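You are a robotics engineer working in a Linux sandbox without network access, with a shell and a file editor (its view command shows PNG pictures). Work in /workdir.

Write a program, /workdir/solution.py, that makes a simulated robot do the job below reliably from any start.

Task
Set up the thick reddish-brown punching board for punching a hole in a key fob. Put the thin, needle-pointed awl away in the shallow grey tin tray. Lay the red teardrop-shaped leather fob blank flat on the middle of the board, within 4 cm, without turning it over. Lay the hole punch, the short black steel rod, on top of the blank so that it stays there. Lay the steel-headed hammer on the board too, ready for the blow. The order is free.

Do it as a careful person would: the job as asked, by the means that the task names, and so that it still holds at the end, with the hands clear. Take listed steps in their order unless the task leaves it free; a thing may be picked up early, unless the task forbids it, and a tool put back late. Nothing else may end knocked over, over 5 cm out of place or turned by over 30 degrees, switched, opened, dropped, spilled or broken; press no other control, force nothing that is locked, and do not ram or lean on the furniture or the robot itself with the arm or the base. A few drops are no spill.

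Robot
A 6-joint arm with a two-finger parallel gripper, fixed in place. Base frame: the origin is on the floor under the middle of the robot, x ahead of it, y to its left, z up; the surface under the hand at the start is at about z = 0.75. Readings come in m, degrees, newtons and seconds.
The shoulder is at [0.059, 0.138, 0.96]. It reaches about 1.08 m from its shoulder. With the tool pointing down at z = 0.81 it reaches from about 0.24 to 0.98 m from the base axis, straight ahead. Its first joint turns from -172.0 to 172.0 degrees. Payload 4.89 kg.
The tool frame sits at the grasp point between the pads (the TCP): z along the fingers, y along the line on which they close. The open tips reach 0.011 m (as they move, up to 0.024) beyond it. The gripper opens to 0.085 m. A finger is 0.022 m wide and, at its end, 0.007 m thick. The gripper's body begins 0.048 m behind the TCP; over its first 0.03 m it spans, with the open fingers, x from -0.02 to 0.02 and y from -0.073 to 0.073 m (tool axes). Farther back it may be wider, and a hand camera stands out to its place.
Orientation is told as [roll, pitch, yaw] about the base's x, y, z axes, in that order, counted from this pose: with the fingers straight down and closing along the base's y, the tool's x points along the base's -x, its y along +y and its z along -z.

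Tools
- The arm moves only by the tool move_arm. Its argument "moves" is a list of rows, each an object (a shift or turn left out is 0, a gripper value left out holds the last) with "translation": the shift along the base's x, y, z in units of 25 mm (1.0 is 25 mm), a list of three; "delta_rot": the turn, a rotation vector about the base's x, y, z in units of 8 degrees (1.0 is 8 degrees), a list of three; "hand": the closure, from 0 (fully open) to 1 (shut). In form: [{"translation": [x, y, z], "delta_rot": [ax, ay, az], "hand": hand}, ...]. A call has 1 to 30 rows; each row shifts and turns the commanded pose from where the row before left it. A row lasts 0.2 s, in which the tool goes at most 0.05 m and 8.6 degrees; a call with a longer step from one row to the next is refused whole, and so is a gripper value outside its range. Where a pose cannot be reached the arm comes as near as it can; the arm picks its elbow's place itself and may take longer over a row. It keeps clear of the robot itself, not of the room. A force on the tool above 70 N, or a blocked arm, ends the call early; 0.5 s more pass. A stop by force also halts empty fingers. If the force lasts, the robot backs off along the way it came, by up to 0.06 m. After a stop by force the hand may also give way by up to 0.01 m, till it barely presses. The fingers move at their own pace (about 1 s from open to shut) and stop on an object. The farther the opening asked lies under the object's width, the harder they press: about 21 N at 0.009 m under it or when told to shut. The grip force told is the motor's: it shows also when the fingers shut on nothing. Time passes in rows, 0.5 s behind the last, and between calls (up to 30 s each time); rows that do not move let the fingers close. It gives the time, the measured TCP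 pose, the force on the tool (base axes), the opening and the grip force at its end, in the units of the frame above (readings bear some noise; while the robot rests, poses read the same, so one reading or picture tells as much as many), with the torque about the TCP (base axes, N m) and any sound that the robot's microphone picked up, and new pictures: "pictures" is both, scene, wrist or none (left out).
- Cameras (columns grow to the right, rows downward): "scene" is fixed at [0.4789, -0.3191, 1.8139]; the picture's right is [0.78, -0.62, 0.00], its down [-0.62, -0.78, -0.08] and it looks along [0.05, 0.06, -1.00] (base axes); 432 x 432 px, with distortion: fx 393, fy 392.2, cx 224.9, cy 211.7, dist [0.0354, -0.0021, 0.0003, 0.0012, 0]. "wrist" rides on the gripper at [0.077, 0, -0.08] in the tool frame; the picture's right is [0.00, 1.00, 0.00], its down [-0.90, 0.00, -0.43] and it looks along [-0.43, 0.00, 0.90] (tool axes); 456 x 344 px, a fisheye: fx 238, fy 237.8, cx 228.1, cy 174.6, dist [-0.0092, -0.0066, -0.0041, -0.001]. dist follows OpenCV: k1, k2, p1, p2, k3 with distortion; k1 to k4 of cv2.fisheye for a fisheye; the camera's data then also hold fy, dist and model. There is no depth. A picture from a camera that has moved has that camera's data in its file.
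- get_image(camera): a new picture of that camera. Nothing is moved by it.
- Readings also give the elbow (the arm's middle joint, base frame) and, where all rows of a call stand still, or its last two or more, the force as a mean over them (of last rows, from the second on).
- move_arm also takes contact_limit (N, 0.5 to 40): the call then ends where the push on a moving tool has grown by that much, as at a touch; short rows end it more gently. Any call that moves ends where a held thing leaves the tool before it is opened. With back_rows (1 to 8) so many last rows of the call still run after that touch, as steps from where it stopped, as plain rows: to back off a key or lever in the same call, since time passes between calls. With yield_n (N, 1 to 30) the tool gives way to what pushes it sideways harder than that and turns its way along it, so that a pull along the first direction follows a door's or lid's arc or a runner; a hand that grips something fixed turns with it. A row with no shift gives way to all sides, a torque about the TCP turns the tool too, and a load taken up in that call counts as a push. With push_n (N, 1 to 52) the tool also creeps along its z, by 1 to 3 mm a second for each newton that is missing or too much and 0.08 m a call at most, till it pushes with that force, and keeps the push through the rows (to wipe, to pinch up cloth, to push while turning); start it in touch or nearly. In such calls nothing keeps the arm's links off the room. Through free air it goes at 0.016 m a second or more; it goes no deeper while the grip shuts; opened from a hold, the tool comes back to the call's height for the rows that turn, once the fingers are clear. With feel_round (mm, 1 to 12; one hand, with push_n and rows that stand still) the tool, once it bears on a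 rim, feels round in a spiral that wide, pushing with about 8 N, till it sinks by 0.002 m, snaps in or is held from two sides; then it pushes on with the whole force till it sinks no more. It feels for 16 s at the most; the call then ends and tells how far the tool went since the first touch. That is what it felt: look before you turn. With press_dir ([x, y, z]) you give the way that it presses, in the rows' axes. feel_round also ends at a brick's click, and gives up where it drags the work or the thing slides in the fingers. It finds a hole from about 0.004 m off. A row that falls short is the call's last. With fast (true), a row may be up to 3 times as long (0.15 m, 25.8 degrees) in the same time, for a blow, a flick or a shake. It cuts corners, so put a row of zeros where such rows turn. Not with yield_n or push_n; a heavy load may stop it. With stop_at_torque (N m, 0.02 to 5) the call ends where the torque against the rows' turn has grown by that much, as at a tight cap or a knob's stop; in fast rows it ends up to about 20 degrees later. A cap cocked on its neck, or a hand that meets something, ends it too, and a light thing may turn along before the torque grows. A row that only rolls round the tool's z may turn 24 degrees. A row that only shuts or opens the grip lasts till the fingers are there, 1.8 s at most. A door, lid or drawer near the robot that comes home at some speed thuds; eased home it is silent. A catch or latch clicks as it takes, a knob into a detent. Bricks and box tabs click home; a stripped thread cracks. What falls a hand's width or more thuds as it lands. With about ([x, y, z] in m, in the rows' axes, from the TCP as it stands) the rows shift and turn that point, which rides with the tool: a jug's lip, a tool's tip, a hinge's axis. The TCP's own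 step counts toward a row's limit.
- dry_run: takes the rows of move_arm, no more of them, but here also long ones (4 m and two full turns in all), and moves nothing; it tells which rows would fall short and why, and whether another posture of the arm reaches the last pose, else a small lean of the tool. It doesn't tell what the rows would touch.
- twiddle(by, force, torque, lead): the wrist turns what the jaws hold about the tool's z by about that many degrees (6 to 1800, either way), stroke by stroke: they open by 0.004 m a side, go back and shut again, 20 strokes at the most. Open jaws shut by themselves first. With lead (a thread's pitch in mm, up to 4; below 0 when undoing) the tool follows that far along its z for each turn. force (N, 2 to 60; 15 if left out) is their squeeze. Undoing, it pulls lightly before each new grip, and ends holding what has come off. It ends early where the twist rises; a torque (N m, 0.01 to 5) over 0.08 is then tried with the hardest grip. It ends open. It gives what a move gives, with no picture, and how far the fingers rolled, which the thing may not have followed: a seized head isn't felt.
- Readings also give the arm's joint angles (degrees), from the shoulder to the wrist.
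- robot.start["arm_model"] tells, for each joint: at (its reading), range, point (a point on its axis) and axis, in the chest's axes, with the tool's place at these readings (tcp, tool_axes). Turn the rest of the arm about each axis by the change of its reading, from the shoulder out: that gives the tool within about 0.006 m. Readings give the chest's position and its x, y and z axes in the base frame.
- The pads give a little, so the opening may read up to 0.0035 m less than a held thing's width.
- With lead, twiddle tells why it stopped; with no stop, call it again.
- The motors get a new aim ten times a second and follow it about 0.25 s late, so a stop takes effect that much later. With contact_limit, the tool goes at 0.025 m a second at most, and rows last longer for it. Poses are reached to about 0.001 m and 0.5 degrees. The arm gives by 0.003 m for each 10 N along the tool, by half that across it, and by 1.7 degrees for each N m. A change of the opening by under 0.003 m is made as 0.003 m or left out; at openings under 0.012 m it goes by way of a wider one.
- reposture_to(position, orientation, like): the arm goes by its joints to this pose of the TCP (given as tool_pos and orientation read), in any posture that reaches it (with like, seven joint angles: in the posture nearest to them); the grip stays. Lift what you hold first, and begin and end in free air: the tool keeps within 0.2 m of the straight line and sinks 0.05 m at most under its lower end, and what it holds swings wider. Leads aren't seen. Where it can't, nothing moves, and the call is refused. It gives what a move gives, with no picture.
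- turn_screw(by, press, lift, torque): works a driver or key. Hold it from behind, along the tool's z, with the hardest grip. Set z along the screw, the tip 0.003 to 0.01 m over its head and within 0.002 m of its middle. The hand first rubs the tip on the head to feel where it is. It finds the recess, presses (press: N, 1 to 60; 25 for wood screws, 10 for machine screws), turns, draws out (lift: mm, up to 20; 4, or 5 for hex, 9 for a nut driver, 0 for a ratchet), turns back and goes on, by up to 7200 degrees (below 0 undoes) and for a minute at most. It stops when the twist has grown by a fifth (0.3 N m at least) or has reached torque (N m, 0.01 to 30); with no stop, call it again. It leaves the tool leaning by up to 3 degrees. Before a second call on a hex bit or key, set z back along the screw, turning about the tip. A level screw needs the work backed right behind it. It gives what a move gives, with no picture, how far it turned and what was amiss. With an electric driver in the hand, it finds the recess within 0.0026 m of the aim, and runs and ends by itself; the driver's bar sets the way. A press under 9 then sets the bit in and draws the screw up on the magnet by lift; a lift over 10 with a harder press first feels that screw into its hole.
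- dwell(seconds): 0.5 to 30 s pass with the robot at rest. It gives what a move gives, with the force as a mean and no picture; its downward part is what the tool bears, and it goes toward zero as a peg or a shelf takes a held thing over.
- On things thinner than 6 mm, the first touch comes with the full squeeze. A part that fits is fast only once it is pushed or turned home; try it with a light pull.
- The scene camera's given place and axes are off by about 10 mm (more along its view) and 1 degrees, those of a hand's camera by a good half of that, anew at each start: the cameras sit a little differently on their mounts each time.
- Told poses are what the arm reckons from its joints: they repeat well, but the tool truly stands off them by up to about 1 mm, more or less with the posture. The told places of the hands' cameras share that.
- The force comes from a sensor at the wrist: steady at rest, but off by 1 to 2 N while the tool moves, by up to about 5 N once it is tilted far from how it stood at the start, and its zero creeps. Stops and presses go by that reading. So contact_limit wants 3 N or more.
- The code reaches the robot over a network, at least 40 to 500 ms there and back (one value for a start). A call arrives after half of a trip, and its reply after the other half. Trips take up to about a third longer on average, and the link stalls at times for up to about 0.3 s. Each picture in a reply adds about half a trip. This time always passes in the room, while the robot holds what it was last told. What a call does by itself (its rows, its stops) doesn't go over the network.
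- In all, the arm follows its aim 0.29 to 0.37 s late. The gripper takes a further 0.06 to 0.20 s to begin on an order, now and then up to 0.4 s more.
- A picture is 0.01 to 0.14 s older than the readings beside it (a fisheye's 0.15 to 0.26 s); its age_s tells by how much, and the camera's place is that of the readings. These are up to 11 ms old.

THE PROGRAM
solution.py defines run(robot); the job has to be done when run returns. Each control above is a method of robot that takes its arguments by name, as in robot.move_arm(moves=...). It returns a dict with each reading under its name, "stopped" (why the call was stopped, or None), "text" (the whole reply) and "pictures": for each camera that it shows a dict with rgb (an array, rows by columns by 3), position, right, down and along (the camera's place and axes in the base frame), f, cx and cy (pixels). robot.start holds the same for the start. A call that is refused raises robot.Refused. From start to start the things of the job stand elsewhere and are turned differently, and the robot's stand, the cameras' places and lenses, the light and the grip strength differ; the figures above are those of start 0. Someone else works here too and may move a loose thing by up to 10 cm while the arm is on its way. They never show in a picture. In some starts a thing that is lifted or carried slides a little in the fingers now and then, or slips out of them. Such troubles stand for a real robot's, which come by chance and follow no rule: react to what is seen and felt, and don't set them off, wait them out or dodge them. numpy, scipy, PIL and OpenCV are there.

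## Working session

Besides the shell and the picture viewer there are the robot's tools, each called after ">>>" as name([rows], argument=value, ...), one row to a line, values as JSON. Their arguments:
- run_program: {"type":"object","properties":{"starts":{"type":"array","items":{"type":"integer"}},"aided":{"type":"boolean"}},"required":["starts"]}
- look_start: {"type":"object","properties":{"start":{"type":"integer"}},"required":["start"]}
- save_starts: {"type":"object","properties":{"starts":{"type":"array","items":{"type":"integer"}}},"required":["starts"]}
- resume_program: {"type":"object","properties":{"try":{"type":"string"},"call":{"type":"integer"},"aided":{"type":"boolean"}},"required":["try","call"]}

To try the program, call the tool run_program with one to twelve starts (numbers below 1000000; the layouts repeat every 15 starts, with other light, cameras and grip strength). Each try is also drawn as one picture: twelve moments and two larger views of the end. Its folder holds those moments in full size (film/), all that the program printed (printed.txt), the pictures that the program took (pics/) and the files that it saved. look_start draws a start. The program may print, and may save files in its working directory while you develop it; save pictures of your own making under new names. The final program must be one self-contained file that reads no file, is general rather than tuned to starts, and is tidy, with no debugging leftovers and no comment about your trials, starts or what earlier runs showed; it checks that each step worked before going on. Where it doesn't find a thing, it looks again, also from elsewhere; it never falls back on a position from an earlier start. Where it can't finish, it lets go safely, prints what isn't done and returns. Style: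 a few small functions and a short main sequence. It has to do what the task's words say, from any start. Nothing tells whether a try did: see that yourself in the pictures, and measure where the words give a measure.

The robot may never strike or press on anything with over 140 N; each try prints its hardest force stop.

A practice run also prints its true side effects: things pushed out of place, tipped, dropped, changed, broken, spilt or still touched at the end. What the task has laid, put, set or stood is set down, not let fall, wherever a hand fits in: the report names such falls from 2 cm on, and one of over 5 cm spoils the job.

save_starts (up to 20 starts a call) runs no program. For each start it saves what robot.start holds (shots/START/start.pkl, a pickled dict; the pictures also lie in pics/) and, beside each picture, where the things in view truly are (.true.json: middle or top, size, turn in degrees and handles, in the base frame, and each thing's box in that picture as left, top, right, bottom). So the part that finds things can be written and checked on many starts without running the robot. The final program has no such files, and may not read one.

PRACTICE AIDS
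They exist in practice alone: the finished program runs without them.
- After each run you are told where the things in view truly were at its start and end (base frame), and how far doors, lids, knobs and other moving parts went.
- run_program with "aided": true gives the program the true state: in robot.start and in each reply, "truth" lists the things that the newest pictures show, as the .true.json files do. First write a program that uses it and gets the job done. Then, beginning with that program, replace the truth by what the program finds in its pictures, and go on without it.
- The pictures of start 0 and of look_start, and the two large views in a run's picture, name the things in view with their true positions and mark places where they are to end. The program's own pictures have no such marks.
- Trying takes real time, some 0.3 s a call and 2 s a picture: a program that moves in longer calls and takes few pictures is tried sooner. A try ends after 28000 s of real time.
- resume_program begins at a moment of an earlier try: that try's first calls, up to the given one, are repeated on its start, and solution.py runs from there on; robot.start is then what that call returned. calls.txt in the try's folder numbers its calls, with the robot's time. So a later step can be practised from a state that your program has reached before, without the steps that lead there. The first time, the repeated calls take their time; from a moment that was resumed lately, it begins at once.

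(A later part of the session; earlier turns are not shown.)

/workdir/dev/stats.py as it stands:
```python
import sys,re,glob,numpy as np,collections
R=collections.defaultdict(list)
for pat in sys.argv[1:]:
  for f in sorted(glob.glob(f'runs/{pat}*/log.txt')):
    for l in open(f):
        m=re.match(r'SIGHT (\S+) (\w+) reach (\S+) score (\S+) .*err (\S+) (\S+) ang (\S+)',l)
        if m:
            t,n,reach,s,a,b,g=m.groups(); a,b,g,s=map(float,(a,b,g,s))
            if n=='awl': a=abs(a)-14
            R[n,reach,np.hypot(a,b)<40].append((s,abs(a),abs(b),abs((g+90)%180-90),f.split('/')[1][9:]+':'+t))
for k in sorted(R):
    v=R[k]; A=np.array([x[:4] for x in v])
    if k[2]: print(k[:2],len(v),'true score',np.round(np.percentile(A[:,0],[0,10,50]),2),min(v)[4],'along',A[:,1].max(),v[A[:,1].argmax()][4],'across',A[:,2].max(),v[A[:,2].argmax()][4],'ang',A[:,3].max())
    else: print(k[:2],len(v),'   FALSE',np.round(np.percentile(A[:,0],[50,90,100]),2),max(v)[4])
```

>>> run_program(starts=[30,32,33,35,37,39,43,49], aided=true)

```text
start 30: the program ran to its end; ended at 278 s after 125 calls; force stops 0; side effects: none; picture: runs/014_start30/film.png
truly, at the start (base frame, m): scratch awl middle [0.91, -0.169, 0.778], turned -83.0 degrees; tin tray top [0.57, -0.422, 0.75], turned 6.0 degrees; key fob blank middle [0.604, -0.142, 0.752], turned 95.0 degrees; punching board middle [0.874, -0.189, 0.767], turned -90.0 degrees; hole punch middle [0.503, -0.152, 0.756], turned -90.0 degrees; cobbler hammer middle [0.403, -0.597, 0.765], turned -90.0 degrees; zip slider middle [0.716, 0.159, 0.833], slid to 0.0 (shut 0.0, open 0.119); strap end middle [0.677, 0.143, 0.801], turned to -2.0 degrees (shut -70.0, open 70.0); strap end middle [0.684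, 0.295, 0.82], turned to -2.5 degrees (shut -70.0, open 70.0); pouch mouth middle [0.777, 0.107, 0.807], turned to -0.0 degrees (shut 0.0, open 26.0); pouch mouth middle [0.802, 0.269, 0.844], turned to -0.0 degrees (shut 0.0, open 26.0); wrist strap middle [0.672, 0.143, 0.737]; leather pouch middle [0.796, 0.267, 0.825], turned -1.0 degrees; leather pouch middle [0.771, 0.112, 0.791], turned -7.0 degrees; strap end middle [0.717, 0.364, 0.823], turned to -0.4 degrees (shut -70.0, open 70.0); wrist strap middle [0.68, 0.295, 0.757]
truly, at the end (base frame, m): scratch awl middle [0.562, -0.411, 0.754], turned -137.0 degrees; tin tray top [0.57, -0.422, 0.75], turned 6.0 degrees; key fob blank middle [0.883, -0.19, 0.777], turned 90.0 degrees; punching board middle [0.874, -0.189, 0.767], turned -90.0 degrees; hole punch middle [0.883, -0.18, 0.785], turned -1.0 degrees; cobbler hammer middle [0.832, -0.188, 0.791], turned -88.0 degrees; strap end middle [0.677, 0.143, 0.801], turned to -2.1 degrees (shut -70.0, open 70.0); zip slider middle [0.716, 0.159, 0.833], slid to 0.0 (shut 0.0, open 0.119); pouch mouth middle [0.777, 0.107, 0.807], turned to -0.0 degrees (shut 0.0, open 26.0); wax lump middle [0.775, -0.301, 0.78], turned -90.0 degrees; leather pouch middle [0.771, 0.112, 0.791], turned -7.0 degrees; wrist strap middle [0.672, 0.143, 0.737]; steel plate middle [0.808, -0.24, 0.754], turned -90.0 degrees; tin tray middle [0.57, -0.422, 0.757], turned 6.0 degrees; wrist strap middle [0.852, 0.113, 0.814]; pouch mouth middle [0.879, 0.063, 0.803], turned to -0.0 degrees (shut 0.0, open 26.0)
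truly, parts that move: zip slider slides from 0 (shut) to 119 (open) mm: 0 at the start, 0 to 0 on the way, 0 at the end; strap end turns from -70 (shut) to 70 (open) degrees: -2 at the start, -2 to -2 on the way, -2 at the end; strap end turns from -70 (shut) to 70 (open) degrees: -2.5 at the start, -2.5 to -2.5 on the way, -2.5 at the end; pouch mouth turns from 0 (shut) to 26 (open) degrees: -0 at the start, -0 to -0 on the way, -0 at the end; pouch mouth turns from 0 (shut) to 26 (open) degrees: -0 at the start, -0 to -0 on the way, -0 at the end; strap end turns from -70 (shut) to 70 (open) degrees: -0.4 at the start, -0.4 to -0.4 on the way, -0.4 at the end; pouch mouth turns from 0 (shut) to 26 (open) degrees: -0 at the start, -0 to -0 on the way, -0 at the end; strap end turns from -70 (shut) to 70 (open) degrees: -1.5 at the start, -2.1 to 0 on the way, -2.1 at the end
Done: all four things are in their places.
survey

start 32: the program ran to its end; ended at 414 s after 164 calls; force stops 0; side effects: none; picture: runs/014_start32/film.png
truly, at the start (base frame, m): scratch awl middle [0.96, -0.169, 0.778], turned -83.0 degrees; tin tray top [0.493, -0.352, 0.75], turned -90.0 degrees; key fob blank middle [0.636, -0.458, 0.752], turned 117.0 degrees; punching board middle [0.924, -0.189, 0.767], turned -90.0 degrees; hole punch middle [0.553, -0.152, 0.756], turned -90.0 degrees; cobbler hammer middle [0.485, -0.717, 0.765], turned -100.0 degrees; tin tray middle [0.493, -0.352, 0.757], turned -90.0 degrees; wax lump middle [0.825, -0.301, 0.78], turned -90.0 degrees
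truly, at the end (base frame, m): scratch awl middle [0.484, -0.359, 0.754], turned -55.0 degrees; tin tray top [0.493, -0.352, 0.75], turned -90.0 degrees; key fob blank middle [0.935, -0.194, 0.777], turned 90.0 degrees; punching board middle [0.924, -0.189, 0.767], turned -90.0 degrees; hole punch middle [0.935, -0.182, 0.785], turned -3.0 degrees; cobbler hammer middle [0.883, -0.191, 0.791], turned -88.0 degrees; strap end middle [0.727, 0.143, 0.801], turned to -2.3 degrees (shut -70.0, open 70.0); tin tray middle [0.493, -0.352, 0.757], turned -90.0 degrees; zip slider middle [0.766, 0.159, 0.833], slid to 0.0 (shut 0.0, open 0.119); pouch mouth middle [0.827, 0.107, 0.807], turned to -0.0 degrees (shut 0.0, open 26.0); wrist strap middle [0.723, 0.143, 0.737]; wax lump middle [0.825, -0.301, 0.78], turned -90.0 degrees; leather pouch middle [0.821, 0.112, 0.791], turned -7.0 degrees; steel plate middle [0.858, -0.24, 0.754], turned -90.0 degrees
truly, parts that move: strap end turns from -70 (shut) to 70 (open) degrees: -1.5 at the start, -1.8 to -1.5 on the way, -1.8 at the end; pouch mouth turns from 0 (shut) to 26 (open) degrees: -0 at the start, -0 to -0 on the way, -0 at the end; strap end turns from -70 (shut) to 70 (open) degrees: -0.9 at the start, -1 to -0.6 on the way, -0.6 at the end; strap end turns from -70 (shut) to 70 (open) degrees: -1.5 at the start, -2.3 to 0 on the way, -2.3 at the end; zip slider slides from 0 (shut) to 109 (open) mm: -0 at the start, -0 to -0 on the way, -0 at the end; pouch mouth turns from 0 (shut) to 26 (open) degrees: -0 at the start, -0 to -0 on the way, -0 at the end; pouch mouth turns from 0 (shut) to 26 (open) degrees: -0 at the start, -0 to -0 on the way, -0 at the end; zip slider slides from 0 (shut) to 122 (open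) mm: 0 at the start, 0 to 0 on the way, 0 at the end
Done: all four things are in their places.
survey take:awl@88 take:awl@121 shove:awl@163

start 33: the program ran to its end; ended at 263 s after 125 calls; force stops 0; side effects: none; picture: runs/014_start33/film.png
truly, at the start (base frame, m): scratch awl middle [0.91, -0.169, 0.778], turned -83.0 degrees; tin tray top [0.562, -0.511, 0.75], turned 172.0 degrees; key fob blank middle [0.499, -0.303, 0.752], turned -132.0 degrees; punching board middle [0.874, -0.189, 0.767], turned -90.0 degrees; hole punch middle [0.503, -0.152, 0.756], turned -90.0 degrees; cobbler hammer middle [0.403, -0.597, 0.765], turned -90.0 degrees; tin tray middle [0.562, -0.511, 0.757], turned 172.0 degrees
truly, at the end (base frame, m): scratch awl middle [0.556, -0.498, 0.754], turned -153.0 degrees; tin tray top [0.562, -0.511, 0.75], turned 172.0 degrees; key fob blank middle [0.883, -0.192, 0.777], turned 92.0 degrees; punching board middle [0.874, -0.189, 0.767], turned -90.0 degrees; hole punch middle [0.882, -0.181, 0.785], turned 1.0 degrees; cobbler hammer middle [0.832, -0.189, 0.791], turned -88.0 degrees; strap end middle [0.677, 0.143, 0.801], turned to -2.1 degrees (shut -70.0, open 70.0); zip slider middle [0.716, 0.159, 0.833], slid to 0.0 (shut 0.0, open 0.119); pouch mouth middle [0.777, 0.107, 0.807], turned to -0.0 degrees (shut 0.0, open 26.0); wax lump middle [0.775, -0.301, 0.78], turned -90.0 degrees; leather pouch middle [0.771, 0.112, 0.791], turned -7.0 degrees; wrist strap middle [0.672, 0.143, 0.737]; steel plate middle [0.808, -0.24, 0.754], turned -90.0 degrees; wrist strap middle [0.852, 0.113, 0.814]; pouch mouth middle [0.879, 0.063, 0.803], turned to -0.0 degrees (shut 0.0, open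 26.0); strapless pouch middle [0.878, 0.064, 0.786], turned 31.0 degrees
truly, parts that move: strap end turns from -70 (shut) to 70 (open) degrees: -1.5 at the start, -1.6 to -1.5 on the way, -1.6 at the end; pouch mouth turns from 0 (shut) to 26 (open) degrees: -0 at the start, -0 to -0 on the way, -0 at the end; strap end turns from -70 (shut) to 70 (open) degrees: -0.9 at the start, -1 to -0.9 on the way, -1 at the end; strap end turns from -70 (shut) to 70 (open) degrees: -1.5 at the start, -2.1 to 0 on the way, -2.1 at the end; zip slider slides from 0 (shut) to 109 (open) mm: -0 at the start, -0 to -0 on the way, -0 at the end; pouch mouth turns from 0 (shut) to 26 (open) degrees: -0 at the start, -0 to -0 on the way, -0 at the end; pouch mouth turns from 0 (shut) to 26 (open) degrees: -0 at the start, -0 to -0 on the way, -0 at the end; zip slider slides from 0 (shut) to 122 (open) mm: 0 at the start, 0 to 0 on the way, 0 at the end
Done: all four things are in their places.
survey

start 35: the program ran to its end; ended at 286 s after 137 calls; force stops 0; side effects: none; picture: runs/014_start35/film.png
truly, at the start (base frame, m): scratch awl middle [0.91, -0.119, 0.778], turned -83.0 degrees; tin tray top [0.56, -0.43, 0.75], turned -90.0 degrees; key fob blank middle [0.489, -0.228, 0.752], turned -105.0 degrees; punching board middle [0.874, -0.139, 0.767], turned -90.0 degrees; hole punch middle [0.503, -0.102, 0.756], turned -90.0 degrees; cobbler hammer middle [0.403, -0.547, 0.765], turned -90.0 degrees; wax lump middle [0.775, -0.251, 0.78], turned -90.0 degrees; steel plate middle [0.808, -0.19, 0.754], turned -90.0 degrees; tin tray middle [0.56, -0.43, 0.757], turned -90.0 degrees; ring tab middle [0.794, -0.44, 0.753], turned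 10.0 degrees; strap end middle [0.677, 0.193, 0.801], turned to -2.0 degrees (shut -70.0, open 70.0); pouch mouth middle [0.777, 0.157, 0.807], turned to -0.0 degrees (shut 0.0, open 26.0); wrist strap middle [0.907, -0.339, 0.76]
truly, at the end (base frame, m): scratch awl middle [0.549, -0.439, 0.754], turned -57.0 degrees; tin tray top [0.56, -0.43, 0.75], turned -90.0 degrees; key fob blank middle [0.888, -0.141, 0.777], turned -89.0 degrees; punching board middle [0.874, -0.139, 0.767], turned -90.0 degrees; hole punch middle [0.888, -0.155, 0.785], turned 177.0 degrees; cobbler hammer middle [0.835, -0.137, 0.791], turned -90.0 degrees; wax lump middle [0.775, -0.251, 0.78], turned -90.0 degrees; strap end middle [0.677, 0.193, 0.801], turned to -2.1 degrees (shut -70.0, open 70.0); steel plate middle [0.808, -0.19, 0.754], turned -90.0 degrees; zip slider middle [0.716, 0.209, 0.833], slid to 0.0 (shut 0.0, open 0.119); pouch mouth middle [0.777, 0.157, 0.807], turned to -0.0 degrees (shut 0.0, open 26.0); leather pouch middle [0.771, 0.162, 0.791], turned -7.0 degrees; tin tray middle [0.56, -0.43, 0.757], turned -90.0 degrees; wrist strap middle [0.672, 0.193, 0.737]; pouch mouth middle [0.879, 0.113, 0.803], turned to -0.0 degrees (shut 0.0, open 26.0); wrist strap middle [0.852, 0.163, 0.814]
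truly, parts that move: strap end turns from -70 (shut) to 70 (open) degrees: -2 at the start, -2.5 to 0 on the way, -2.1 at the end; pouch mouth turns from 0 (shut) to 26 (open) degrees: -0 at the start, -0 to -0 on the way, -0 at the end; strap end turns from -70 (shut) to 70 (open) degrees: -1.5 at the start, -1.6 to -1.5 on the way, -1.6 at the end; strap end turns from -70 (shut) to 70 (open) degrees: -0.9 at the start, -1 to -0.9 on the way, -1 at the end; pouch mouth turns from 0 (shut) to 26 (open) degrees: -0 at the start, -0 to -0 on the way, -0 at the end; pouch mouth turns from 0 (shut) to 26 (open) degrees: -0 at the start, -0 to -0 on the way, -0 at the end; zip slider slides from 0 (shut) to 109 (open) mm: -0 at the start, -0 to -0 on the way, -0 at the end; zip slider slides from 0 (shut) to 122 (open) mm: 0 at the start, 0 to 0 on the way, 0 at the end
Done: all four things are in their places.
survey take:blank@118

start 37: the program ran to its end; ended at 270 s after 125 calls; force stops 0; side effects: none; picture: runs/014_start37/film.png
truly, at the start (base frame, m): scratch awl middle [0.91, -0.218, 0.778], turned -83.0 degrees; tin tray top [0.56, -0.53, 0.75], turned -90.0 degrees; key fob blank middle [0.436, -0.387, 0.752], turned -52.0 degrees; punching board middle [0.874, -0.239, 0.767], turned -90.0 degrees; hole punch middle [0.503, -0.202, 0.756], turned -90.0 degrees; cobbler hammer middle [0.403, -0.647, 0.765], turned -90.0 degrees; tin tray middle [0.56, -0.53, 0.757], turned -90.0 degrees; wax lump middle [0.775, -0.351, 0.78], turned -90.0 degrees
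truly, at the end (base frame, m): scratch awl middle [0.572, -0.52, 0.754], turned 125.0 degrees; tin tray top [0.56, -0.53, 0.75], turned -90.0 degrees; key fob blank middle [0.886, -0.241, 0.778], turned -92.0 degrees; punching board middle [0.874, -0.239, 0.767], turned -90.0 degrees; hole punch middle [0.886, -0.257, 0.785], turned 175.0 degrees; cobbler hammer middle [0.835, -0.24, 0.791], turned -87.0 degrees; strap end middle [0.677, 0.093, 0.801], turned to -2.1 degrees (shut -70.0, open 70.0); zip slider middle [0.716, 0.109, 0.833], slid to 0.0 (shut 0.0, open 0.119); pouch mouth middle [0.777, 0.057, 0.807], turned to -0.0 degrees (shut 0.0, open 26.0); leather pouch middle [0.771, 0.062, 0.791], turned -7.0 degrees; wrist strap middle [0.672, 0.093, 0.737]; wrist strap middle [0.852, 0.063, 0.814]; pouch mouth middle [0.879, 0.013, 0.803], turned to -0.0 degrees (shut 0.0, open 26.0); wax lump middle [0.775, -0.351, 0.78], turned -90.0 degrees; zip slider middle [0.762, 0.175, 0.792], slid to -0.0 (shut 0.0, open 0.133); steel plate middle [0.808, -0.29, 0.754], turned -90.0 degrees
truly, parts that move: pouch mouth turns from 0 (shut) to 26 (open) degrees: -0 at the start, -0 to -0 on the way, -0 at the end; strap end turns from -70 (shut) to 70 (open) degrees: -1.5 at the start, -2.1 to 0 on the way, -2.1 at the end; pouch mouth turns from 0 (shut) to 26 (open) degrees: -0 at the start, -0 to -0 on the way, -0 at the end; pouch mouth turns from 0 (shut) to 26 (open) degrees: -0 at the start, -0 to -0 on the way, -0 at the end; strap end turns from -70 (shut) to 70 (open) degrees: -1.5 at the start, -1.7 to -1.5 on the way, -1.7 at the end; strap end turns from -70 (shut) to 70 (open) degrees: -0.9 at the start, -0.9 to -0.7 on the way, -0.7 at the end; zip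 slider slides from 0 (shut) to 109 (open) mm: -0 at the start, -0 to -0 on the way, -0 at the end; zip slider slides from 0 (shut) to 122 (open) mm: 0 at the start, 0 to 0 on the way, 0 at the end
Done: all four things are in their places.
survey

start 39: the program ran to its end; ended at 317 s after 155 calls; force stops 0; side effects: none; picture: runs/014_start39/film.png
truly, at the start (base frame, m): scratch awl middle [0.91, -0.168, 0.778], turned -83.0 degrees; tin tray top [0.444, -0.441, 0.75], turned 89.0 degrees; key fob blank middle [0.508, -0.072, 0.752], turned 103.0 degrees; punching board middle [0.874, -0.189, 0.767], turned -90.0 degrees; hole punch middle [0.503, -0.152, 0.756], turned -90.0 degrees; cobbler hammer middle [0.447, -0.774, 0.765], turned -105.0 degrees; strap end middle [0.677, 0.143, 0.801], turned to -2.0 degrees (shut -70.0, open 70.0); pouch mouth middle [0.777, 0.107, 0.807], turned to -0.0 degrees (shut 0.0, open 26.0); wrist strap middle [0.672, 0.143, 0.737]; leather pouch middle [0.771, 0.112, 0.791], turned -7.0 degrees; strap end middle [0.684, 0.295, 0.82], turned to -2.5 degrees (shut -70.0, open 70.0); wrist strap middle [0.852, 0.113, 0.814]; zip slider middle [0.725, 0.322, 0.842], slid to 0.0 (shut 0.0, open 0.139); pouch mouth middle [0.801, 0.269, 0.844], turned to -0.0 degrees (shut 0.0, open 26.0); leather pouch middle [0.796, 0.267, 0.825], turned -1.0 degrees; pouch mouth middle [0.879, 0.063, 0.803], turned to -0.0 degrees (shut 0.0, open 26.0)
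truly, at the end (base frame, m): scratch awl middle [0.432, -0.45, 0.754], turned -59.0 degrees; tin tray top [0.444, -0.441, 0.75], turned 89.0 degrees; key fob blank middle [0.881, -0.196, 0.777], turned 92.0 degrees; punching board middle [0.874, -0.189, 0.767], turned -90.0 degrees; hole punch middle [0.88, -0.193, 0.785], turned 3.0 degrees; cobbler hammer middle [0.833, -0.19, 0.791], turned -92.0 degrees; strap end middle [0.677, 0.143, 0.801], turned to -2.1 degrees (shut -70.0, open 70.0); zip slider middle [0.716, 0.159, 0.833], slid to 0.0 (shut 0.0, open 0.119); pouch mouth middle [0.777, 0.107, 0.807], turned to -0.0 degrees (shut 0.0, open 26.0); wax lump middle [0.775, -0.301, 0.78], turned -90.0 degrees; leather pouch middle [0.771, 0.112, 0.791], turned -7.0 degrees; wrist strap middle [0.672, 0.143, 0.737]; steel plate middle [0.808, -0.24, 0.754], turned -90.0 degrees; wrist strap middle [0.852, 0.113, 0.814]; pouch mouth middle [0.879, 0.063, 0.803], turned to -0.0 degrees (shut 0.0, open 26.0); strapless pouch middle [0.878, 0.064, 0.786], turned 31.0 degrees
truly, parts that move: strap end turns from -70 (shut) to 70 (open) degrees: -2 at the start, -2 to -2 on the way, -2 at the end; pouch mouth turns from 0 (shut) to 26 (open) degrees: -0 at the start, -0 to -0 on the way, -0 at the end; strap end turns from -70 (shut) to 70 (open) degrees: -2.5 at the start, -2.5 to -2.5 on the way, -2.5 at the end; zip slider slides from 0 (shut) to 139 (open) mm: 0 at the start, 0 to 0 on the way, 0 at the end; pouch mouth turns from 0 (shut) to 26 (open) degrees: -0 at the start, -0 to -0 on the way, -0 at the end; pouch mouth turns from 0 (shut) to 26 (open) degrees: -0 at the start, -0 to -0 on the way, -0 at the end; strap end turns from -70 (shut) to 70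 (open) degrees: -1.5 at the start, -1.6 to -1.5 on the way, -1.6 at the end; pouch mouth turns from 0 (shut) to 26 (open) degrees: -0 at the start, -0 to -0 on the way, -0 at the end
Done: all four things are in their places.
survey bring:punch@170 bring:hammer@242

start 43: the program ran to its end; ended at 287 s after 125 calls; force stops 0; side effects: none; picture: runs/014_start43/film.png
truly, at the start (base frame, m): scratch awl middle [0.91, -0.118, 0.778], turned -83.0 degrees; tin tray top [0.507, -0.351, 0.75], turned 86.0 degrees; key fob blank middle [0.448, -0.166, 0.752], turned -21.0 degrees; punching board middle [0.874, -0.139, 0.767], turned -90.0 degrees; hole punch middle [0.503, -0.102, 0.756], turned -90.0 degrees; cobbler hammer middle [0.408, -0.673, 0.765], turned -99.0 degrees; tin tray middle [0.507, -0.351, 0.757], turned 86.0 degrees; wax lump middle [0.775, -0.251, 0.78], turned -90.0 degrees
truly, at the end (base frame, m): scratch awl middle [0.497, -0.358, 0.754], turned -61.0 degrees; tin tray top [0.507, -0.351, 0.75], turned 86.0 degrees; key fob blank middle [0.886, -0.138, 0.777], turned -90.0 degrees; punching board middle [0.874, -0.139, 0.767], turned -90.0 degrees; hole punch middle [0.887, -0.153, 0.785], turned 175.0 degrees; cobbler hammer middle [0.835, -0.14, 0.791], turned -90.0 degrees; wax lump middle [0.775, -0.251, 0.78], turned -90.0 degrees; tin tray middle [0.507, -0.351, 0.757], turned 86.0 degrees; strap end middle [0.677, 0.193, 0.801], turned to -2.1 degrees (shut -70.0, open 70.0); steel plate middle [0.808, -0.19, 0.754], turned -90.0 degrees; zip slider middle [0.716, 0.209, 0.833], slid to 0.0 (shut 0.0, open 0.119); pouch mouth middle [0.777, 0.157, 0.807], turned to -0.0 degrees (shut 0.0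, open 26.0); leather pouch middle [0.771, 0.162, 0.791], turned -7.0 degrees; wrist strap middle [0.672, 0.193, 0.737]; pouch mouth middle [0.879, 0.113, 0.803], turned to -0.0 degrees (shut 0.0, open 26.0); wrist strap middle [0.852, 0.163, 0.814]
truly, parts that move: pouch mouth turns from 0 (shut) to 26 (open) degrees: -0 at the start, -0 to -0 on the way, -0 at the end; strap end turns from -70 (shut) to 70 (open) degrees: -1.5 at the start, -1.7 to -1.5 on the way, -1.7 at the end; strap end turns from -70 (shut) to 70 (open) degrees: -0.9 at the start, -0.9 to -0.7 on the way, -0.7 at the end; pouch mouth turns from 0 (shut) to 26 (open) degrees: -0 at the start, -0 to -0 on the way, -0 at the end; strap end turns from -70 (shut) to 70 (open) degrees: -1.5 at the start, -2.1 to 0 on the way, -2.1 at the end; pouch mouth turns from 0 (shut) to 26 (open) degrees: -0 at the start, -0 to -0 on the way, -0 at the end; zip slider slides from 0 (shut) to 109 (open) mm: -0 at the start, -0 to -0 on the way, -0 at the end; zip slider slides from 0 (shut) to 122 (open) mm: 0 at the start, 0 to 0 on the way, 0 at the end
Done: all four things are in their places.
survey

start 49: the program ran to its end; ended at 284 s after 139 calls; force stops 0; side effects: none; picture: runs/014_start49/film.png
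truly, at the start (base frame, m): scratch awl middle [0.91, -0.118, 0.778], turned -83.0 degrees; tin tray top [0.56, -0.43, 0.75], turned -90.0 degrees; key fob blank middle [0.428, -0.246, 0.752], turned -89.0 degrees; punching board middle [0.874, -0.139, 0.767], turned -90.0 degrees; hole punch middle [0.503, -0.102, 0.756], turned -90.0 degrees; cobbler hammer middle [0.403, -0.547, 0.765], turned -90.0 degrees; tin tray middle [0.56, -0.43, 0.757], turned -90.0 degrees; wax lump middle [0.775, -0.251, 0.78], turned -90.0 degrees
truly, at the end (base frame, m): scratch awl middle [0.547, -0.439, 0.754], turned -55.0 degrees; tin tray top [0.56, -0.43, 0.75], turned -90.0 degrees; key fob blank middle [0.882, -0.139, 0.777], turned -92.0 degrees; punching board middle [0.874, -0.139, 0.767], turned -90.0 degrees; hole punch middle [0.882, -0.151, 0.785], turned 173.0 degrees; cobbler hammer middle [0.831, -0.136, 0.791], turned -90.0 degrees; wax lump middle [0.775, -0.251, 0.78], turned -90.0 degrees; steel plate middle [0.808, -0.19, 0.754], turned -90.0 degrees; strap end middle [0.677, 0.193, 0.801], turned to -2.2 degrees (shut -70.0, open 70.0); zip slider middle [0.716, 0.209, 0.833], slid to 0.0 (shut 0.0, open 0.119); pouch mouth middle [0.777, 0.157, 0.807], turned to -0.0 degrees (shut 0.0, open 26.0); leather pouch middle [0.771, 0.162, 0.791], turned -7.0 degrees; tin tray middle [0.56, -0.43, 0.757], turned -90.0 degrees; wrist strap middle [0.673, 0.193, 0.737]; pouch mouth middle [0.879, 0.113, 0.803], turned to -0.0 degrees (shut 0.0, open 26.0); wrist strap middle [0.852, 0.163, 0.814]
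truly, parts that move: pouch mouth turns from 0 (shut) to 26 (open) degrees: -0 at the start, -0 to -0 on the way, -0 at the end; strap end turns from -70 (shut) to 70 (open) degrees: -1.5 at the start, -2.2 to 0 on the way, -2.2 at the end; pouch mouth turns from 0 (shut) to 26 (open) degrees: -0 at the start, -0 to -0 on the way, -0 at the end; pouch mouth turns from 0 (shut) to 26 (open) degrees: -0 at the start, -0 to -0 on the way, -0 at the end; strap end turns from -70 (shut) to 70 (open) degrees: -1.5 at the start, -1.7 to -1.5 on the way, -1.7 at the end; strap end turns from -70 (shut) to 70 (open) degrees: -0.9 at the start, -1 to -0.7 on the way, -0.7 at the end; zip slider slides from 0 (shut) to 109 (open) mm: -0 at the start, -0 to -0 on the way, -0 at the end; zip slider slides from 0 (shut) to 122 (open) mm: 0 at the start, 0 to 0 on the way, 0 at the end
Done: all four things are in their places.
survey take:awl@72
```

```bash
cd /workdir && python dev/stats.py 014; echo; awk '/>> lay awl/{f=1} f{print} /<< lay/{if(f&&c++>=0)exit}' runs/014_start32/log.txt | cut -c1-190 | head -120
```

```text
('awl', '0.14') 39 true score [0.38 0.41 0.48] 32:104.7 along 3.0 37:251.3 across 3.4 49:87.7 ang 3.0
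('awl', '0.2') 38    FALSE [0.2  0.29 0.33] 30:34.7
('awl', '0.2') 10 true score [0.21 0.22 0.44] 32:34.6 along 23.0 33:29.6 across 5.6 39:25.8 ang 5.0
('blank', '0.14') 59 true score [0.62 0.68 0.78] 43:275.0 along 3.0 35:273.5 across 1.5 49:134.9 ang 4.0
('blank', '0.2') 29    FALSE [0.18 0.25 0.3 ] 43:35.5
('blank', '0.2') 19 true score [0.17 0.22 0.59] 43:31.8 along 31.0 35:28.8 across 25.4 43:31.8 ang 85.0
('board', '0.04') 8 true score [0.5  0.51 0.56] 37:8.2 along 3.0 32:9.2 across 4.1 35:7.9 ang 4.0
('board', '0.12') 8 true score [0.47 0.52 0.56] 30:8.6 along 9.0 33:8.7 across 12.9 30:8.6 ang 2.0
('board', '0.7') 8 true score [0.42 0.43 0.51] 32:2.6 along 14.0 43:2.3 across 19.2 39:2.1 ang 2.0
('hammer', '0.14') 34 true score [0.57 0.62 0.76] 37:264.5 along 7.0 35:226.5 across 4.6 37:244.1 ang 5.0
('hammer', '0.2') 35    FALSE [0.46 0.55 0.58] 37:26.6
('hammer', '0.2') 13 true score [0.4  0.72 0.77] 37:40.7 along 25.0 37:40.7 across 5.9 37:40.7 ang 2.0
('punch', '0.14') 34 true score [0.35 0.37 0.46] 43:278.0 along 10.0 35:212.3 across 3.0 43:205.5 ang 7.0
('punch', '0.2') 26    FALSE [0.23 0.26 0.28] 39:42.8
('punch', '0.2') 22 true score [0.27 0.29 0.42] 39:32.5 along 15.0 33:33.3 across 5.1 39:28.9 ang 10.0
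('tray', '0.14') 28 true score [0.78 0.81 0.88] 49:81.3 along 3.0 43:55.0 across 2.0 30:52.4 ang 3.0
('tray', '0.2') 35    FALSE [0.38 0.45 0.47] 30:34.7
('tray', '0.2') 13 true score [0.37 0.78 0.88] 30:38.4 along 35.0 30:38.4 across 7.0 30:38.4 ang 3.0

>> lay awl
>> survey 
    29.3 12  [0.9057, -0.1915, 1.0208] [-1.2, -3.2, 0.3] F [-0.1, -0.2, 0.5] w 0.0851  
    30.8 2 {'pictures': 'wrist'} [0.9056, -0.1917, 1.0205] [-1.2, -3.1, 0.1] F [0.1, -0.1, 0.7] w 0.0851  
    33.1 5  [0.7253, -0.1916, 1.0208] [-0.1, -0.4, 0.1] F [-0.4, -0.6, 0.4] w 0.0851  
    34.6 2 {'pictures': 'wrist'} [0.7258, -0.1916, 1.0204] [-0.1, -0.1, 0.1] F [0.0, -0.2, 0.4] w 0.0851  
    37.8 9  [0.4991, 0.0492, 1.0198] [-0.2, -0.2, 0.1] F [-0.4, -0.5, -0.2] w 0.0851  
    39.2 2 {'pictures': 'wrist'} [0.4996, 0.0488, 1.0198] [-0.1, -0.1, 0.1] F [-0.4, -0.8, -0.3] w 0.0851  
    42.0 7  [0.5006, -0.1992, 1.0201] [0.0, 0.2, -0.3] F [-0.6, -0.3, 0.4] w 0.0851  
    43.5 2 {'pictures': 'wrist'} [0.5005, -0.1991, 1.0202] [-0.1, 0.2, -0.3] F [-0.6, 0.0, 0.4] w 0.0851  
    46.2 7  [0.5002, -0.4507, 1.0203] [0.3, 0.0, 0.1] F [-0.4, -0.1, 0.2] w 0.0851  
    47.6 2 {'pictures': 'wrist'} [0.5003, -0.4503, 1.0204] [0.1, 0.0, 0.1] F [-0.2, 0.2, 0.3] w 0.0851  
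    50.4 7  [0.5003, -0.7, 1.0192] [0.2, 0.0, 0.1] F [0.4, -0.3, 0.2] w 0.0851  
    51.9 2 {'pictures': 'wrist'} [0.5004, -0.6998, 1.0192] [0.1, 0.0, 0.1] F [0.3, -0.3, 0.5] w 0.0851  
<< survey None
SIGHT 30.8 tray reach 0.2 score 0.42 ([0.932, -0.108], 184.0, 0.776) err 455 212.8 ang -176 z 0.75
SIGHT 34.6 tray reach 0.2 score 0.36 ([0.666, -0.348], 2.0, 0.75) err -173 2.0 ang 2 z 0.75
SIGHT 39.2 tray reach 0.2 score 0.43 ([0.502, 0.17], 330.0, 0.75) err 253 -456.6 ang -30 z 0.75
SIGHT 43.5 tray reach 0.2 score 0.94 ([0.496, -0.354], 180.0, 0.75) err 3 -2.0 ang -180 z 0.75
SIGHT 47.6 tray reach 0.2 score 0.93 ([0.494, -0.352], 0.0, 0.75) err -1 -0.0 ang 0 z 0.75
SIGHT 51.9 tray reach 0.2 score 0.34 ([0.458, -0.512], 92.0, 0.75) err 159 -40.6 ang 92 z 0.75
    57.9 9  [0.496, -0.3541, 0.9407] [-0.2, -0.1, 0.1] F [-0.5, 0.0, 0.6] w 0.0851  
    59.4 2 {'pictures': 'wrist'} [0.4958, -0.3544, 0.9406] [-0.1, -0.1, 0.1] F [-0.6, -0.4, 0.0] w 0.0851  
SIGHT 59.4 tray reach 0.14 score 0.90 ([0.494, -0.354], 180.0, 0.75) err 1 -2.0 ang -180 z 0.75
SIGHT 30.8 awl reach 0.2 score 0.49 ([0.975, -0.168], 6.0, 0.776) err -15 0.6 ang -1 z 0.778
SIGHT 34.6 awl reach 0.2 score 0.21 ([0.924, -0.175], 12.0, 0.776) err 36 -1.6 ang 5 z 0.778
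SIGHT 39.2 awl reach 0.2 score 0.26 ([0.56, 0.218], 148.0, 0.75) err -544 116.2 ang 141 z 0.778
SIGHT 43.5 awl reach 0.2 score 0.14 ([0.301, -0.219], 64.0, 0.75) err 334 -570.4 ang 57 z 0.778
SIGHT 47.6 awl reach 0.2 score 0.22 ([0.458, -0.621], 22.0, 0.75) err 635 231.0 ang 15 z 0.778
SIGHT 51.9 awl reach 0.2 score 0.18 ([0.541, -0.611], 10.0, 0.75) err 489 362.5 ang 3 z 0.778
    70.5 13  [0.9755, -0.168, 0.966] [-4.2, -12.0, 0.2] F [0.5, 0.4, 0.2] w 0.0851  
    72.0 2 {'pictures': 'wrist'} [0.9754, -0.1683, 0.9664] [-4.2, -12.2, 0.2] F [0.3, 0.1, 0.5] w 0.0851  
SIGHT 72.0 awl reach 0.14 score 0.51 ([0.974, -0.169], 6.0, 0.776) err -14 1.5 ang -1 z 0.778
    74.7 3  [0.9739, -0.1692, 0.8565] [-3.0, -7.1, 6.2] F [0.7, -0.5, 0.6] w 0.0851  
    76.2 2 {'pictures': 'wrist'} [0.9738, -0.1691, 0.8563] [-3.0, -7.1, 6.2] F [0.3, -0.4, 0.6] w 0.0851  
SIGHT 76.2 awl reach 0.14 score 0.52 ([0.974, -0.169], 6.0, 0.776) err -14 1.5 ang -1 z 0.778
>> take awl
    79.5 1  [0.9738, -0.1691, 0.8564] [-3.0, -7.1, 6.2] F [0.3, -0.3, 0.7] w 0.0204  
    80.8 1  [0.9739, -0.1692, 0.8354] [-2.9, -5.7, 6.2] F [0.1, 0.2, 0.5] w 0.0204  
    84.7 23 {'contact_limit': 3} [0.9741, -0.1691, 0.8009] [-2.4, -5.4, 6.1] F [0.9, -0.2, 1.7] w 0.0204 stopped in row 15: the force on the tool changed by as much as was ask 
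    86.0 1  [0.9741, -0.1692, 0.8007] [-2.4, -4.7, 6.1] F [-0.1, -0.8, 2.3] w 0.0204  
    87.8 1  [0.9737, -0.1691, 0.7999] [-2.3, -4.7, 6.1] F [0.4, -0.6, 0.9] w 0.0  
<< take False
    89.5 1  [0.9739, -0.1694, 0.8006] [-2.4, -4.7, 6.1] F [0.3, -1.3, 1.9] w 0.0115  
    91.5 4  [0.974, -0.1689, 0.8652] [-3.0, -6.7, 6.6] F [0.6, 0.1, 0.0] w 0.012  
    93.7 1  [0.974, -0.1689, 0.8657] [-3.0, -6.7, 6.6] F [-0.1, -0.5, 0.0] w 0.0851  
    97.4 13  [0.4939, -0.3535, 0.9397] [0.0, -0.4, -0.1] F [0.4, -0.5, 0.2] w 0.0851  
    98.9 2 {'pictures': 'wrist'} [0.4943, -0.3535, 0.9394] [0.0, -0.2, -0.1] F [0.3, -0.3, 0.0] w 0.0851  
SIGHT 98.9 tray reach 0.14 score 0.91 ([0.494, -0.352], 180.0, 0.75) err 1 0.0 ang -180 z 0.75
    103.1 13  [0.974, -0.1683, 0.9655] [-4.4, -11.9, 0.4] F [0.4, -0.1, 0.2] w 0.0851  
    104.7 2 {'pictures': 'wrist'} [0.974, -0.1686, 0.966] [-4.3, -12.1, 0.4] F [0.1, -0.2, 0.6] w 0.0851  
SIGHT 104.7 awl reach 0.14 score 0.38 ([0.967, -0.108], 12.0, 0.776) err -12 2.5 ang 1 z 0.778
    107.8 4  [0.9673, -0.1079, 0.8556] [-1.5, -3.1, 12.2] F [0.4, 0.2, 0.3] w 0.0851  
    109.3 2 {'pictures': 'wrist'} [0.9673, -0.1084, 0.8556] [-1.5, -3.1, 12.2] F [0.1, 0.1, 0.3] w 0.0851  
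SIGHT 109.3 awl reach 0.14 score 0.39 ([0.968, -0.108], 10.0, 0.776) err -13 2.3 ang -1 z 0.778
>> take awl
    112.6 1  [0.9673, -0.1084, 0.8556] [-1.5, -3.1, 12.2] F [-0.2, 0.2, 0.6] w 0.0204  
    113.9 1  [0.9685, -0.108, 0.8365] [-1.4, -2.5, 10.0] F [-0.3, -0.5, 0.8] w 0.0204  
    117.9 23 {'contact_limit': 3} [0.9682, -0.1079, 0.7998] [-0.9, -2.2, 10.0] F [-0.2, -0.2, 1.6] w 0.0204 stopped in row 15: the force on the tool changed by as much as was ask 
    119.2 1  [0.9682, -0.1079, 0.7998] [-1.2, -1.7, 10.1] F [-0.4, -0.2, 2.4] w 0.0204  
    121.3 1  [0.9682, -0.1091, 0.8038] [-1.4, -1.9, 10.1] F [0.8, -1.8, 8.9] w 0.0  
<< take False
    123.7 1  [0.968, -0.1093, 0.8043] [-1.4, -1.8, 10.1] F [0.0, -0.5, 0.3] w 0.012  
    125.7 4  [0.9677, -0.1078, 0.8606] [-1.5, -3.8, 10.1] F [-0.1, -0.1, 0.0] w 0.012  
    128.0 1  [0.9677, -0.1079, 0.8603] [-1.5, -3.7, 10.1] F [0.2, 0.0, 0.1] w 0.0848  
    131.8 14  [0.4937, -0.3515, 0.9408] [0.1, -0.5, 0.1] F [-0.3, 0.0, 0.5] w 0.0848  
    133.4 2 {'pictures': 'wrist'} [0.4943, -0.3513, 0.9408] [0.0, -0.3, 0.1] F [-0.1, -0.1, 0.5] w 0.0848  
SIGHT 133.4 tray reach 0.14 score 0.91 ([0.494, -0.352], 180.0, 0.75) err 1 0.0 ang -180 z 0.75
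    137.9 14  [0.9677, -0.1081, 0.9656] [-2.4, -9.1, -0.1] F [-0.2, 0.2, 0.3] w 0.0848  
    139.3 2 {'pictures': 'wrist'} [0.9676, -0.1082, 0.9654] [-2.4, -9.2, -0.1] F [0.2, 0.1, 0.8] w 0.0848  
SIGHT 139.3 awl reach 0.14 score 0.38 ([0.967, -0.108], 12.0, 0.776) err -12 2.5 ang 1 z 0.778
>> shove awl
    142.8 1  [0.9676, -0.1082, 0.9653] [-2.4, -9.2, -0.1] F [0.3, 0.0, 0.6] w 0.0  
    147.2 17  [0.9879, -0.0648, 0.847] [6.8, 1.8, -115.9] F [-0.1, -0.3, 1.1] w 0.0  
    152.0 27 {'contact_limit': 3} [0.9883, -0.0659, 0.7996] [5.7, 1.3, -115.9] F [0.0, -0.6, 2.2] w 0.0 stopped in row 19: the force on the tool changed by as much as was ask 
    157.1 20 {'push_n': 2} [0.9622, -0.1185, 0.7991] [0.7, 0.2, -116.0] F [0.2, 2.8, 3.5] w 0.0  
    159.2 1  [0.962, -0.119, 0.7996] [0.7, 0.1, -116.0] F [0.1, -0.7, 1.3] w 0.012  
    161.2 4  [0.9623, -0.1192, 0.8648] [3.1, 0.8, -115.9] F [-0.5, -0.2, 0.3] w 0.012  
    163.4 1  [0.9623, -0.1192, 0.8646] [3.1, 0.8, -115.9] F [-0.3, -0.4, 0.4] w 0.0851  
<< shove None
    168.3 18  [0.4943, -0.3516, 0.9406] [-0.1, -0.3, 0.1] F [0.2, 0.1, -0.4] w 0.0851  
    169.8 2 {'pictures': 'wrist'} [0.4944, -0.3516, 0.9406] [-0.1, -0.2, 0.0] F [-0.1, -0.1, -0.5] w 0.0851  
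SIGHT 169.8 tray reach 0.14 score 0.89 ([0.494, -0.352], 180.0, 0.75) err 1 0.0 ang -180 z 0.75
    174.1 14  [0.9672, -0.1077, 0.9659] [-2.5, -9.0, 0.4] F [-0.3, -0.4, 0.9] w 0.0851  
    175.6 2 {'pictures': 'wrist'} [0.9671, -0.108, 0.9659] [-2.5, -9.2, 0.4] F [0.2, -0.3, 0.6] w 0.0851  
SIGHT 175.6 awl reach 0.14 score 0.51 ([0.969, -0.139], 358.0, 0.776) err -14 2.5 ang 1 z 0.778
    178.3 3  [0.9691, -0.1389, 0.8562] [-1.2, -4.6, -2.2] F [0.4, 0.0, 0.3] w 0.0851  
    179.8 2 {'pictures': 'wrist'} [0.9693, -0.1391, 0.8558] [-1.2, -4.6, -2.2] F [-0.1, -0.5, 0.6] w 0.0851  
SIGHT 179.8 awl reach 0.14 score 0.52 ([0.968, -0.139], 358.0, 0.776) err -13 2.5 ang 1 z 0.778
>> take awl
    182.9 1  [0.9693, -0.1391, 0.8557] [-1.2, -4.6, -2.2] F [-0.1, -0.3, 0.3] w 0.0196  
    184.2 1  [0.9528, -0.1381, 0.8365] [-0.1, -0.5, -1.7] F [0.1, -0.1, -0.3] w 0.0196  
    188.2 23 {'contact_limit': 3} [0.9527, -0.1383, 0.7996] [-0.1, -0.4, -1.7] F [-0.1, -0.1, 1.5] w 0.0196 stopped in row 15: the force on the tool changed by as much as was ask 
    189.5 1  [0.9527, -0.1383, 0.7996] [-0.1, 0.2, -1.7] F [-0.4, -0.5, 2.3] w 0.0196  
    191.2 1  [0.9527, -0.1383, 0.7995] [-0.1, 0.2, -1.7] F [-1.5, 0.2, 4.6] w 0.0059  
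<< take True
>> bring awl
    192.9 3 {'contact_limit': 20} [0.9536, -0.1389, 0.8063] [0.3, -0.1, -1.7] F [-0.6, -0.3, -0.3] w 0.0059  
    194.2 1  [0.9529, -0.1387, 0.821] [-0.1, -0.5, -1.7] F [-0.1, -0.8, -0.4] w 0.0059  
    196.1 4  [0.8763, -0.1917, 0.822] [-0.4, -0.3, -0.3] F [0.1, -0.5, 0.1] w 0.0059  
    198.6 7  [0.7058, -0.1916, 0.8202] [0.0, 0.4, 0.2] F [0.0, -0.3, -0.2] w 0.0059  
    202.3 12  [0.4819, -0.3613, 0.8208] [0.1, -0.2, 34.8] F [-0.6, -0.2, 0.5] w 0.0059  
    206.8 18 {'contact_limit': 3} [0.4814, -0.3607, 0.7751] [0.0, -0.2, 34.8] F [-0.3, -0.6, 1.4] w 0.0059 stopped in row 18: the force on the tool changed by as much as was ask 
<< bring True
    208.8 1  [0.4814, -0.3607, 0.7751] [0.0, -0.2, 34.8] F [-0.5, -0.5, 0.8] w 0.0179  
    210.9 5  [0.4816, -0.3607, 0.8664] [-0.1, 0.3, 34.8] F [-0.4, -0.5, 0.1] w 0.0179  
    213.2 1  [0.4816, -0.3607, 0.8662] [0.0, 0.3, 34.8] F [-0.4, -0.7, 0.1] w 0.0851  
    215.5 6  [0.4946, -0.3524, 0.9399] [0.0, -0.1, -0.1] F [-0.9, -0.3, -0.6] w 0.0851  
    217.0 2 {'pictures': 'wrist'} [0.4947, -0.3525, 0.9397] [0.1, -0.1, 0.0] F [-0.9, -0.6, -0.6] w 0.0851  
SIGHT 217.0 tray reach 0.14 score 0.90 ([0.494, -0.354], 0.0, 0.75) err -1 2.0 ang 0 z 0.75
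    218.8 1  [0.4935, -0.3516, 0.9655] [0.0, -0.1, 0.0] F [-0.7, -0.2, -0.2] w 0.0851  
    220.3 2 {'pictures': 'wrist'} [0.4935, -0.3517, 0.9655] [0.1, -0.1, 0.0] F [-0.5, -0.4, -0.1] w 0.0851  
SIGHT 220.3 awl reach 0.14 score 0.46 ([0.496, -0.353], 36.0, 0.75) err -13 2.1 ang 1 z 0.754
<< lay True
```

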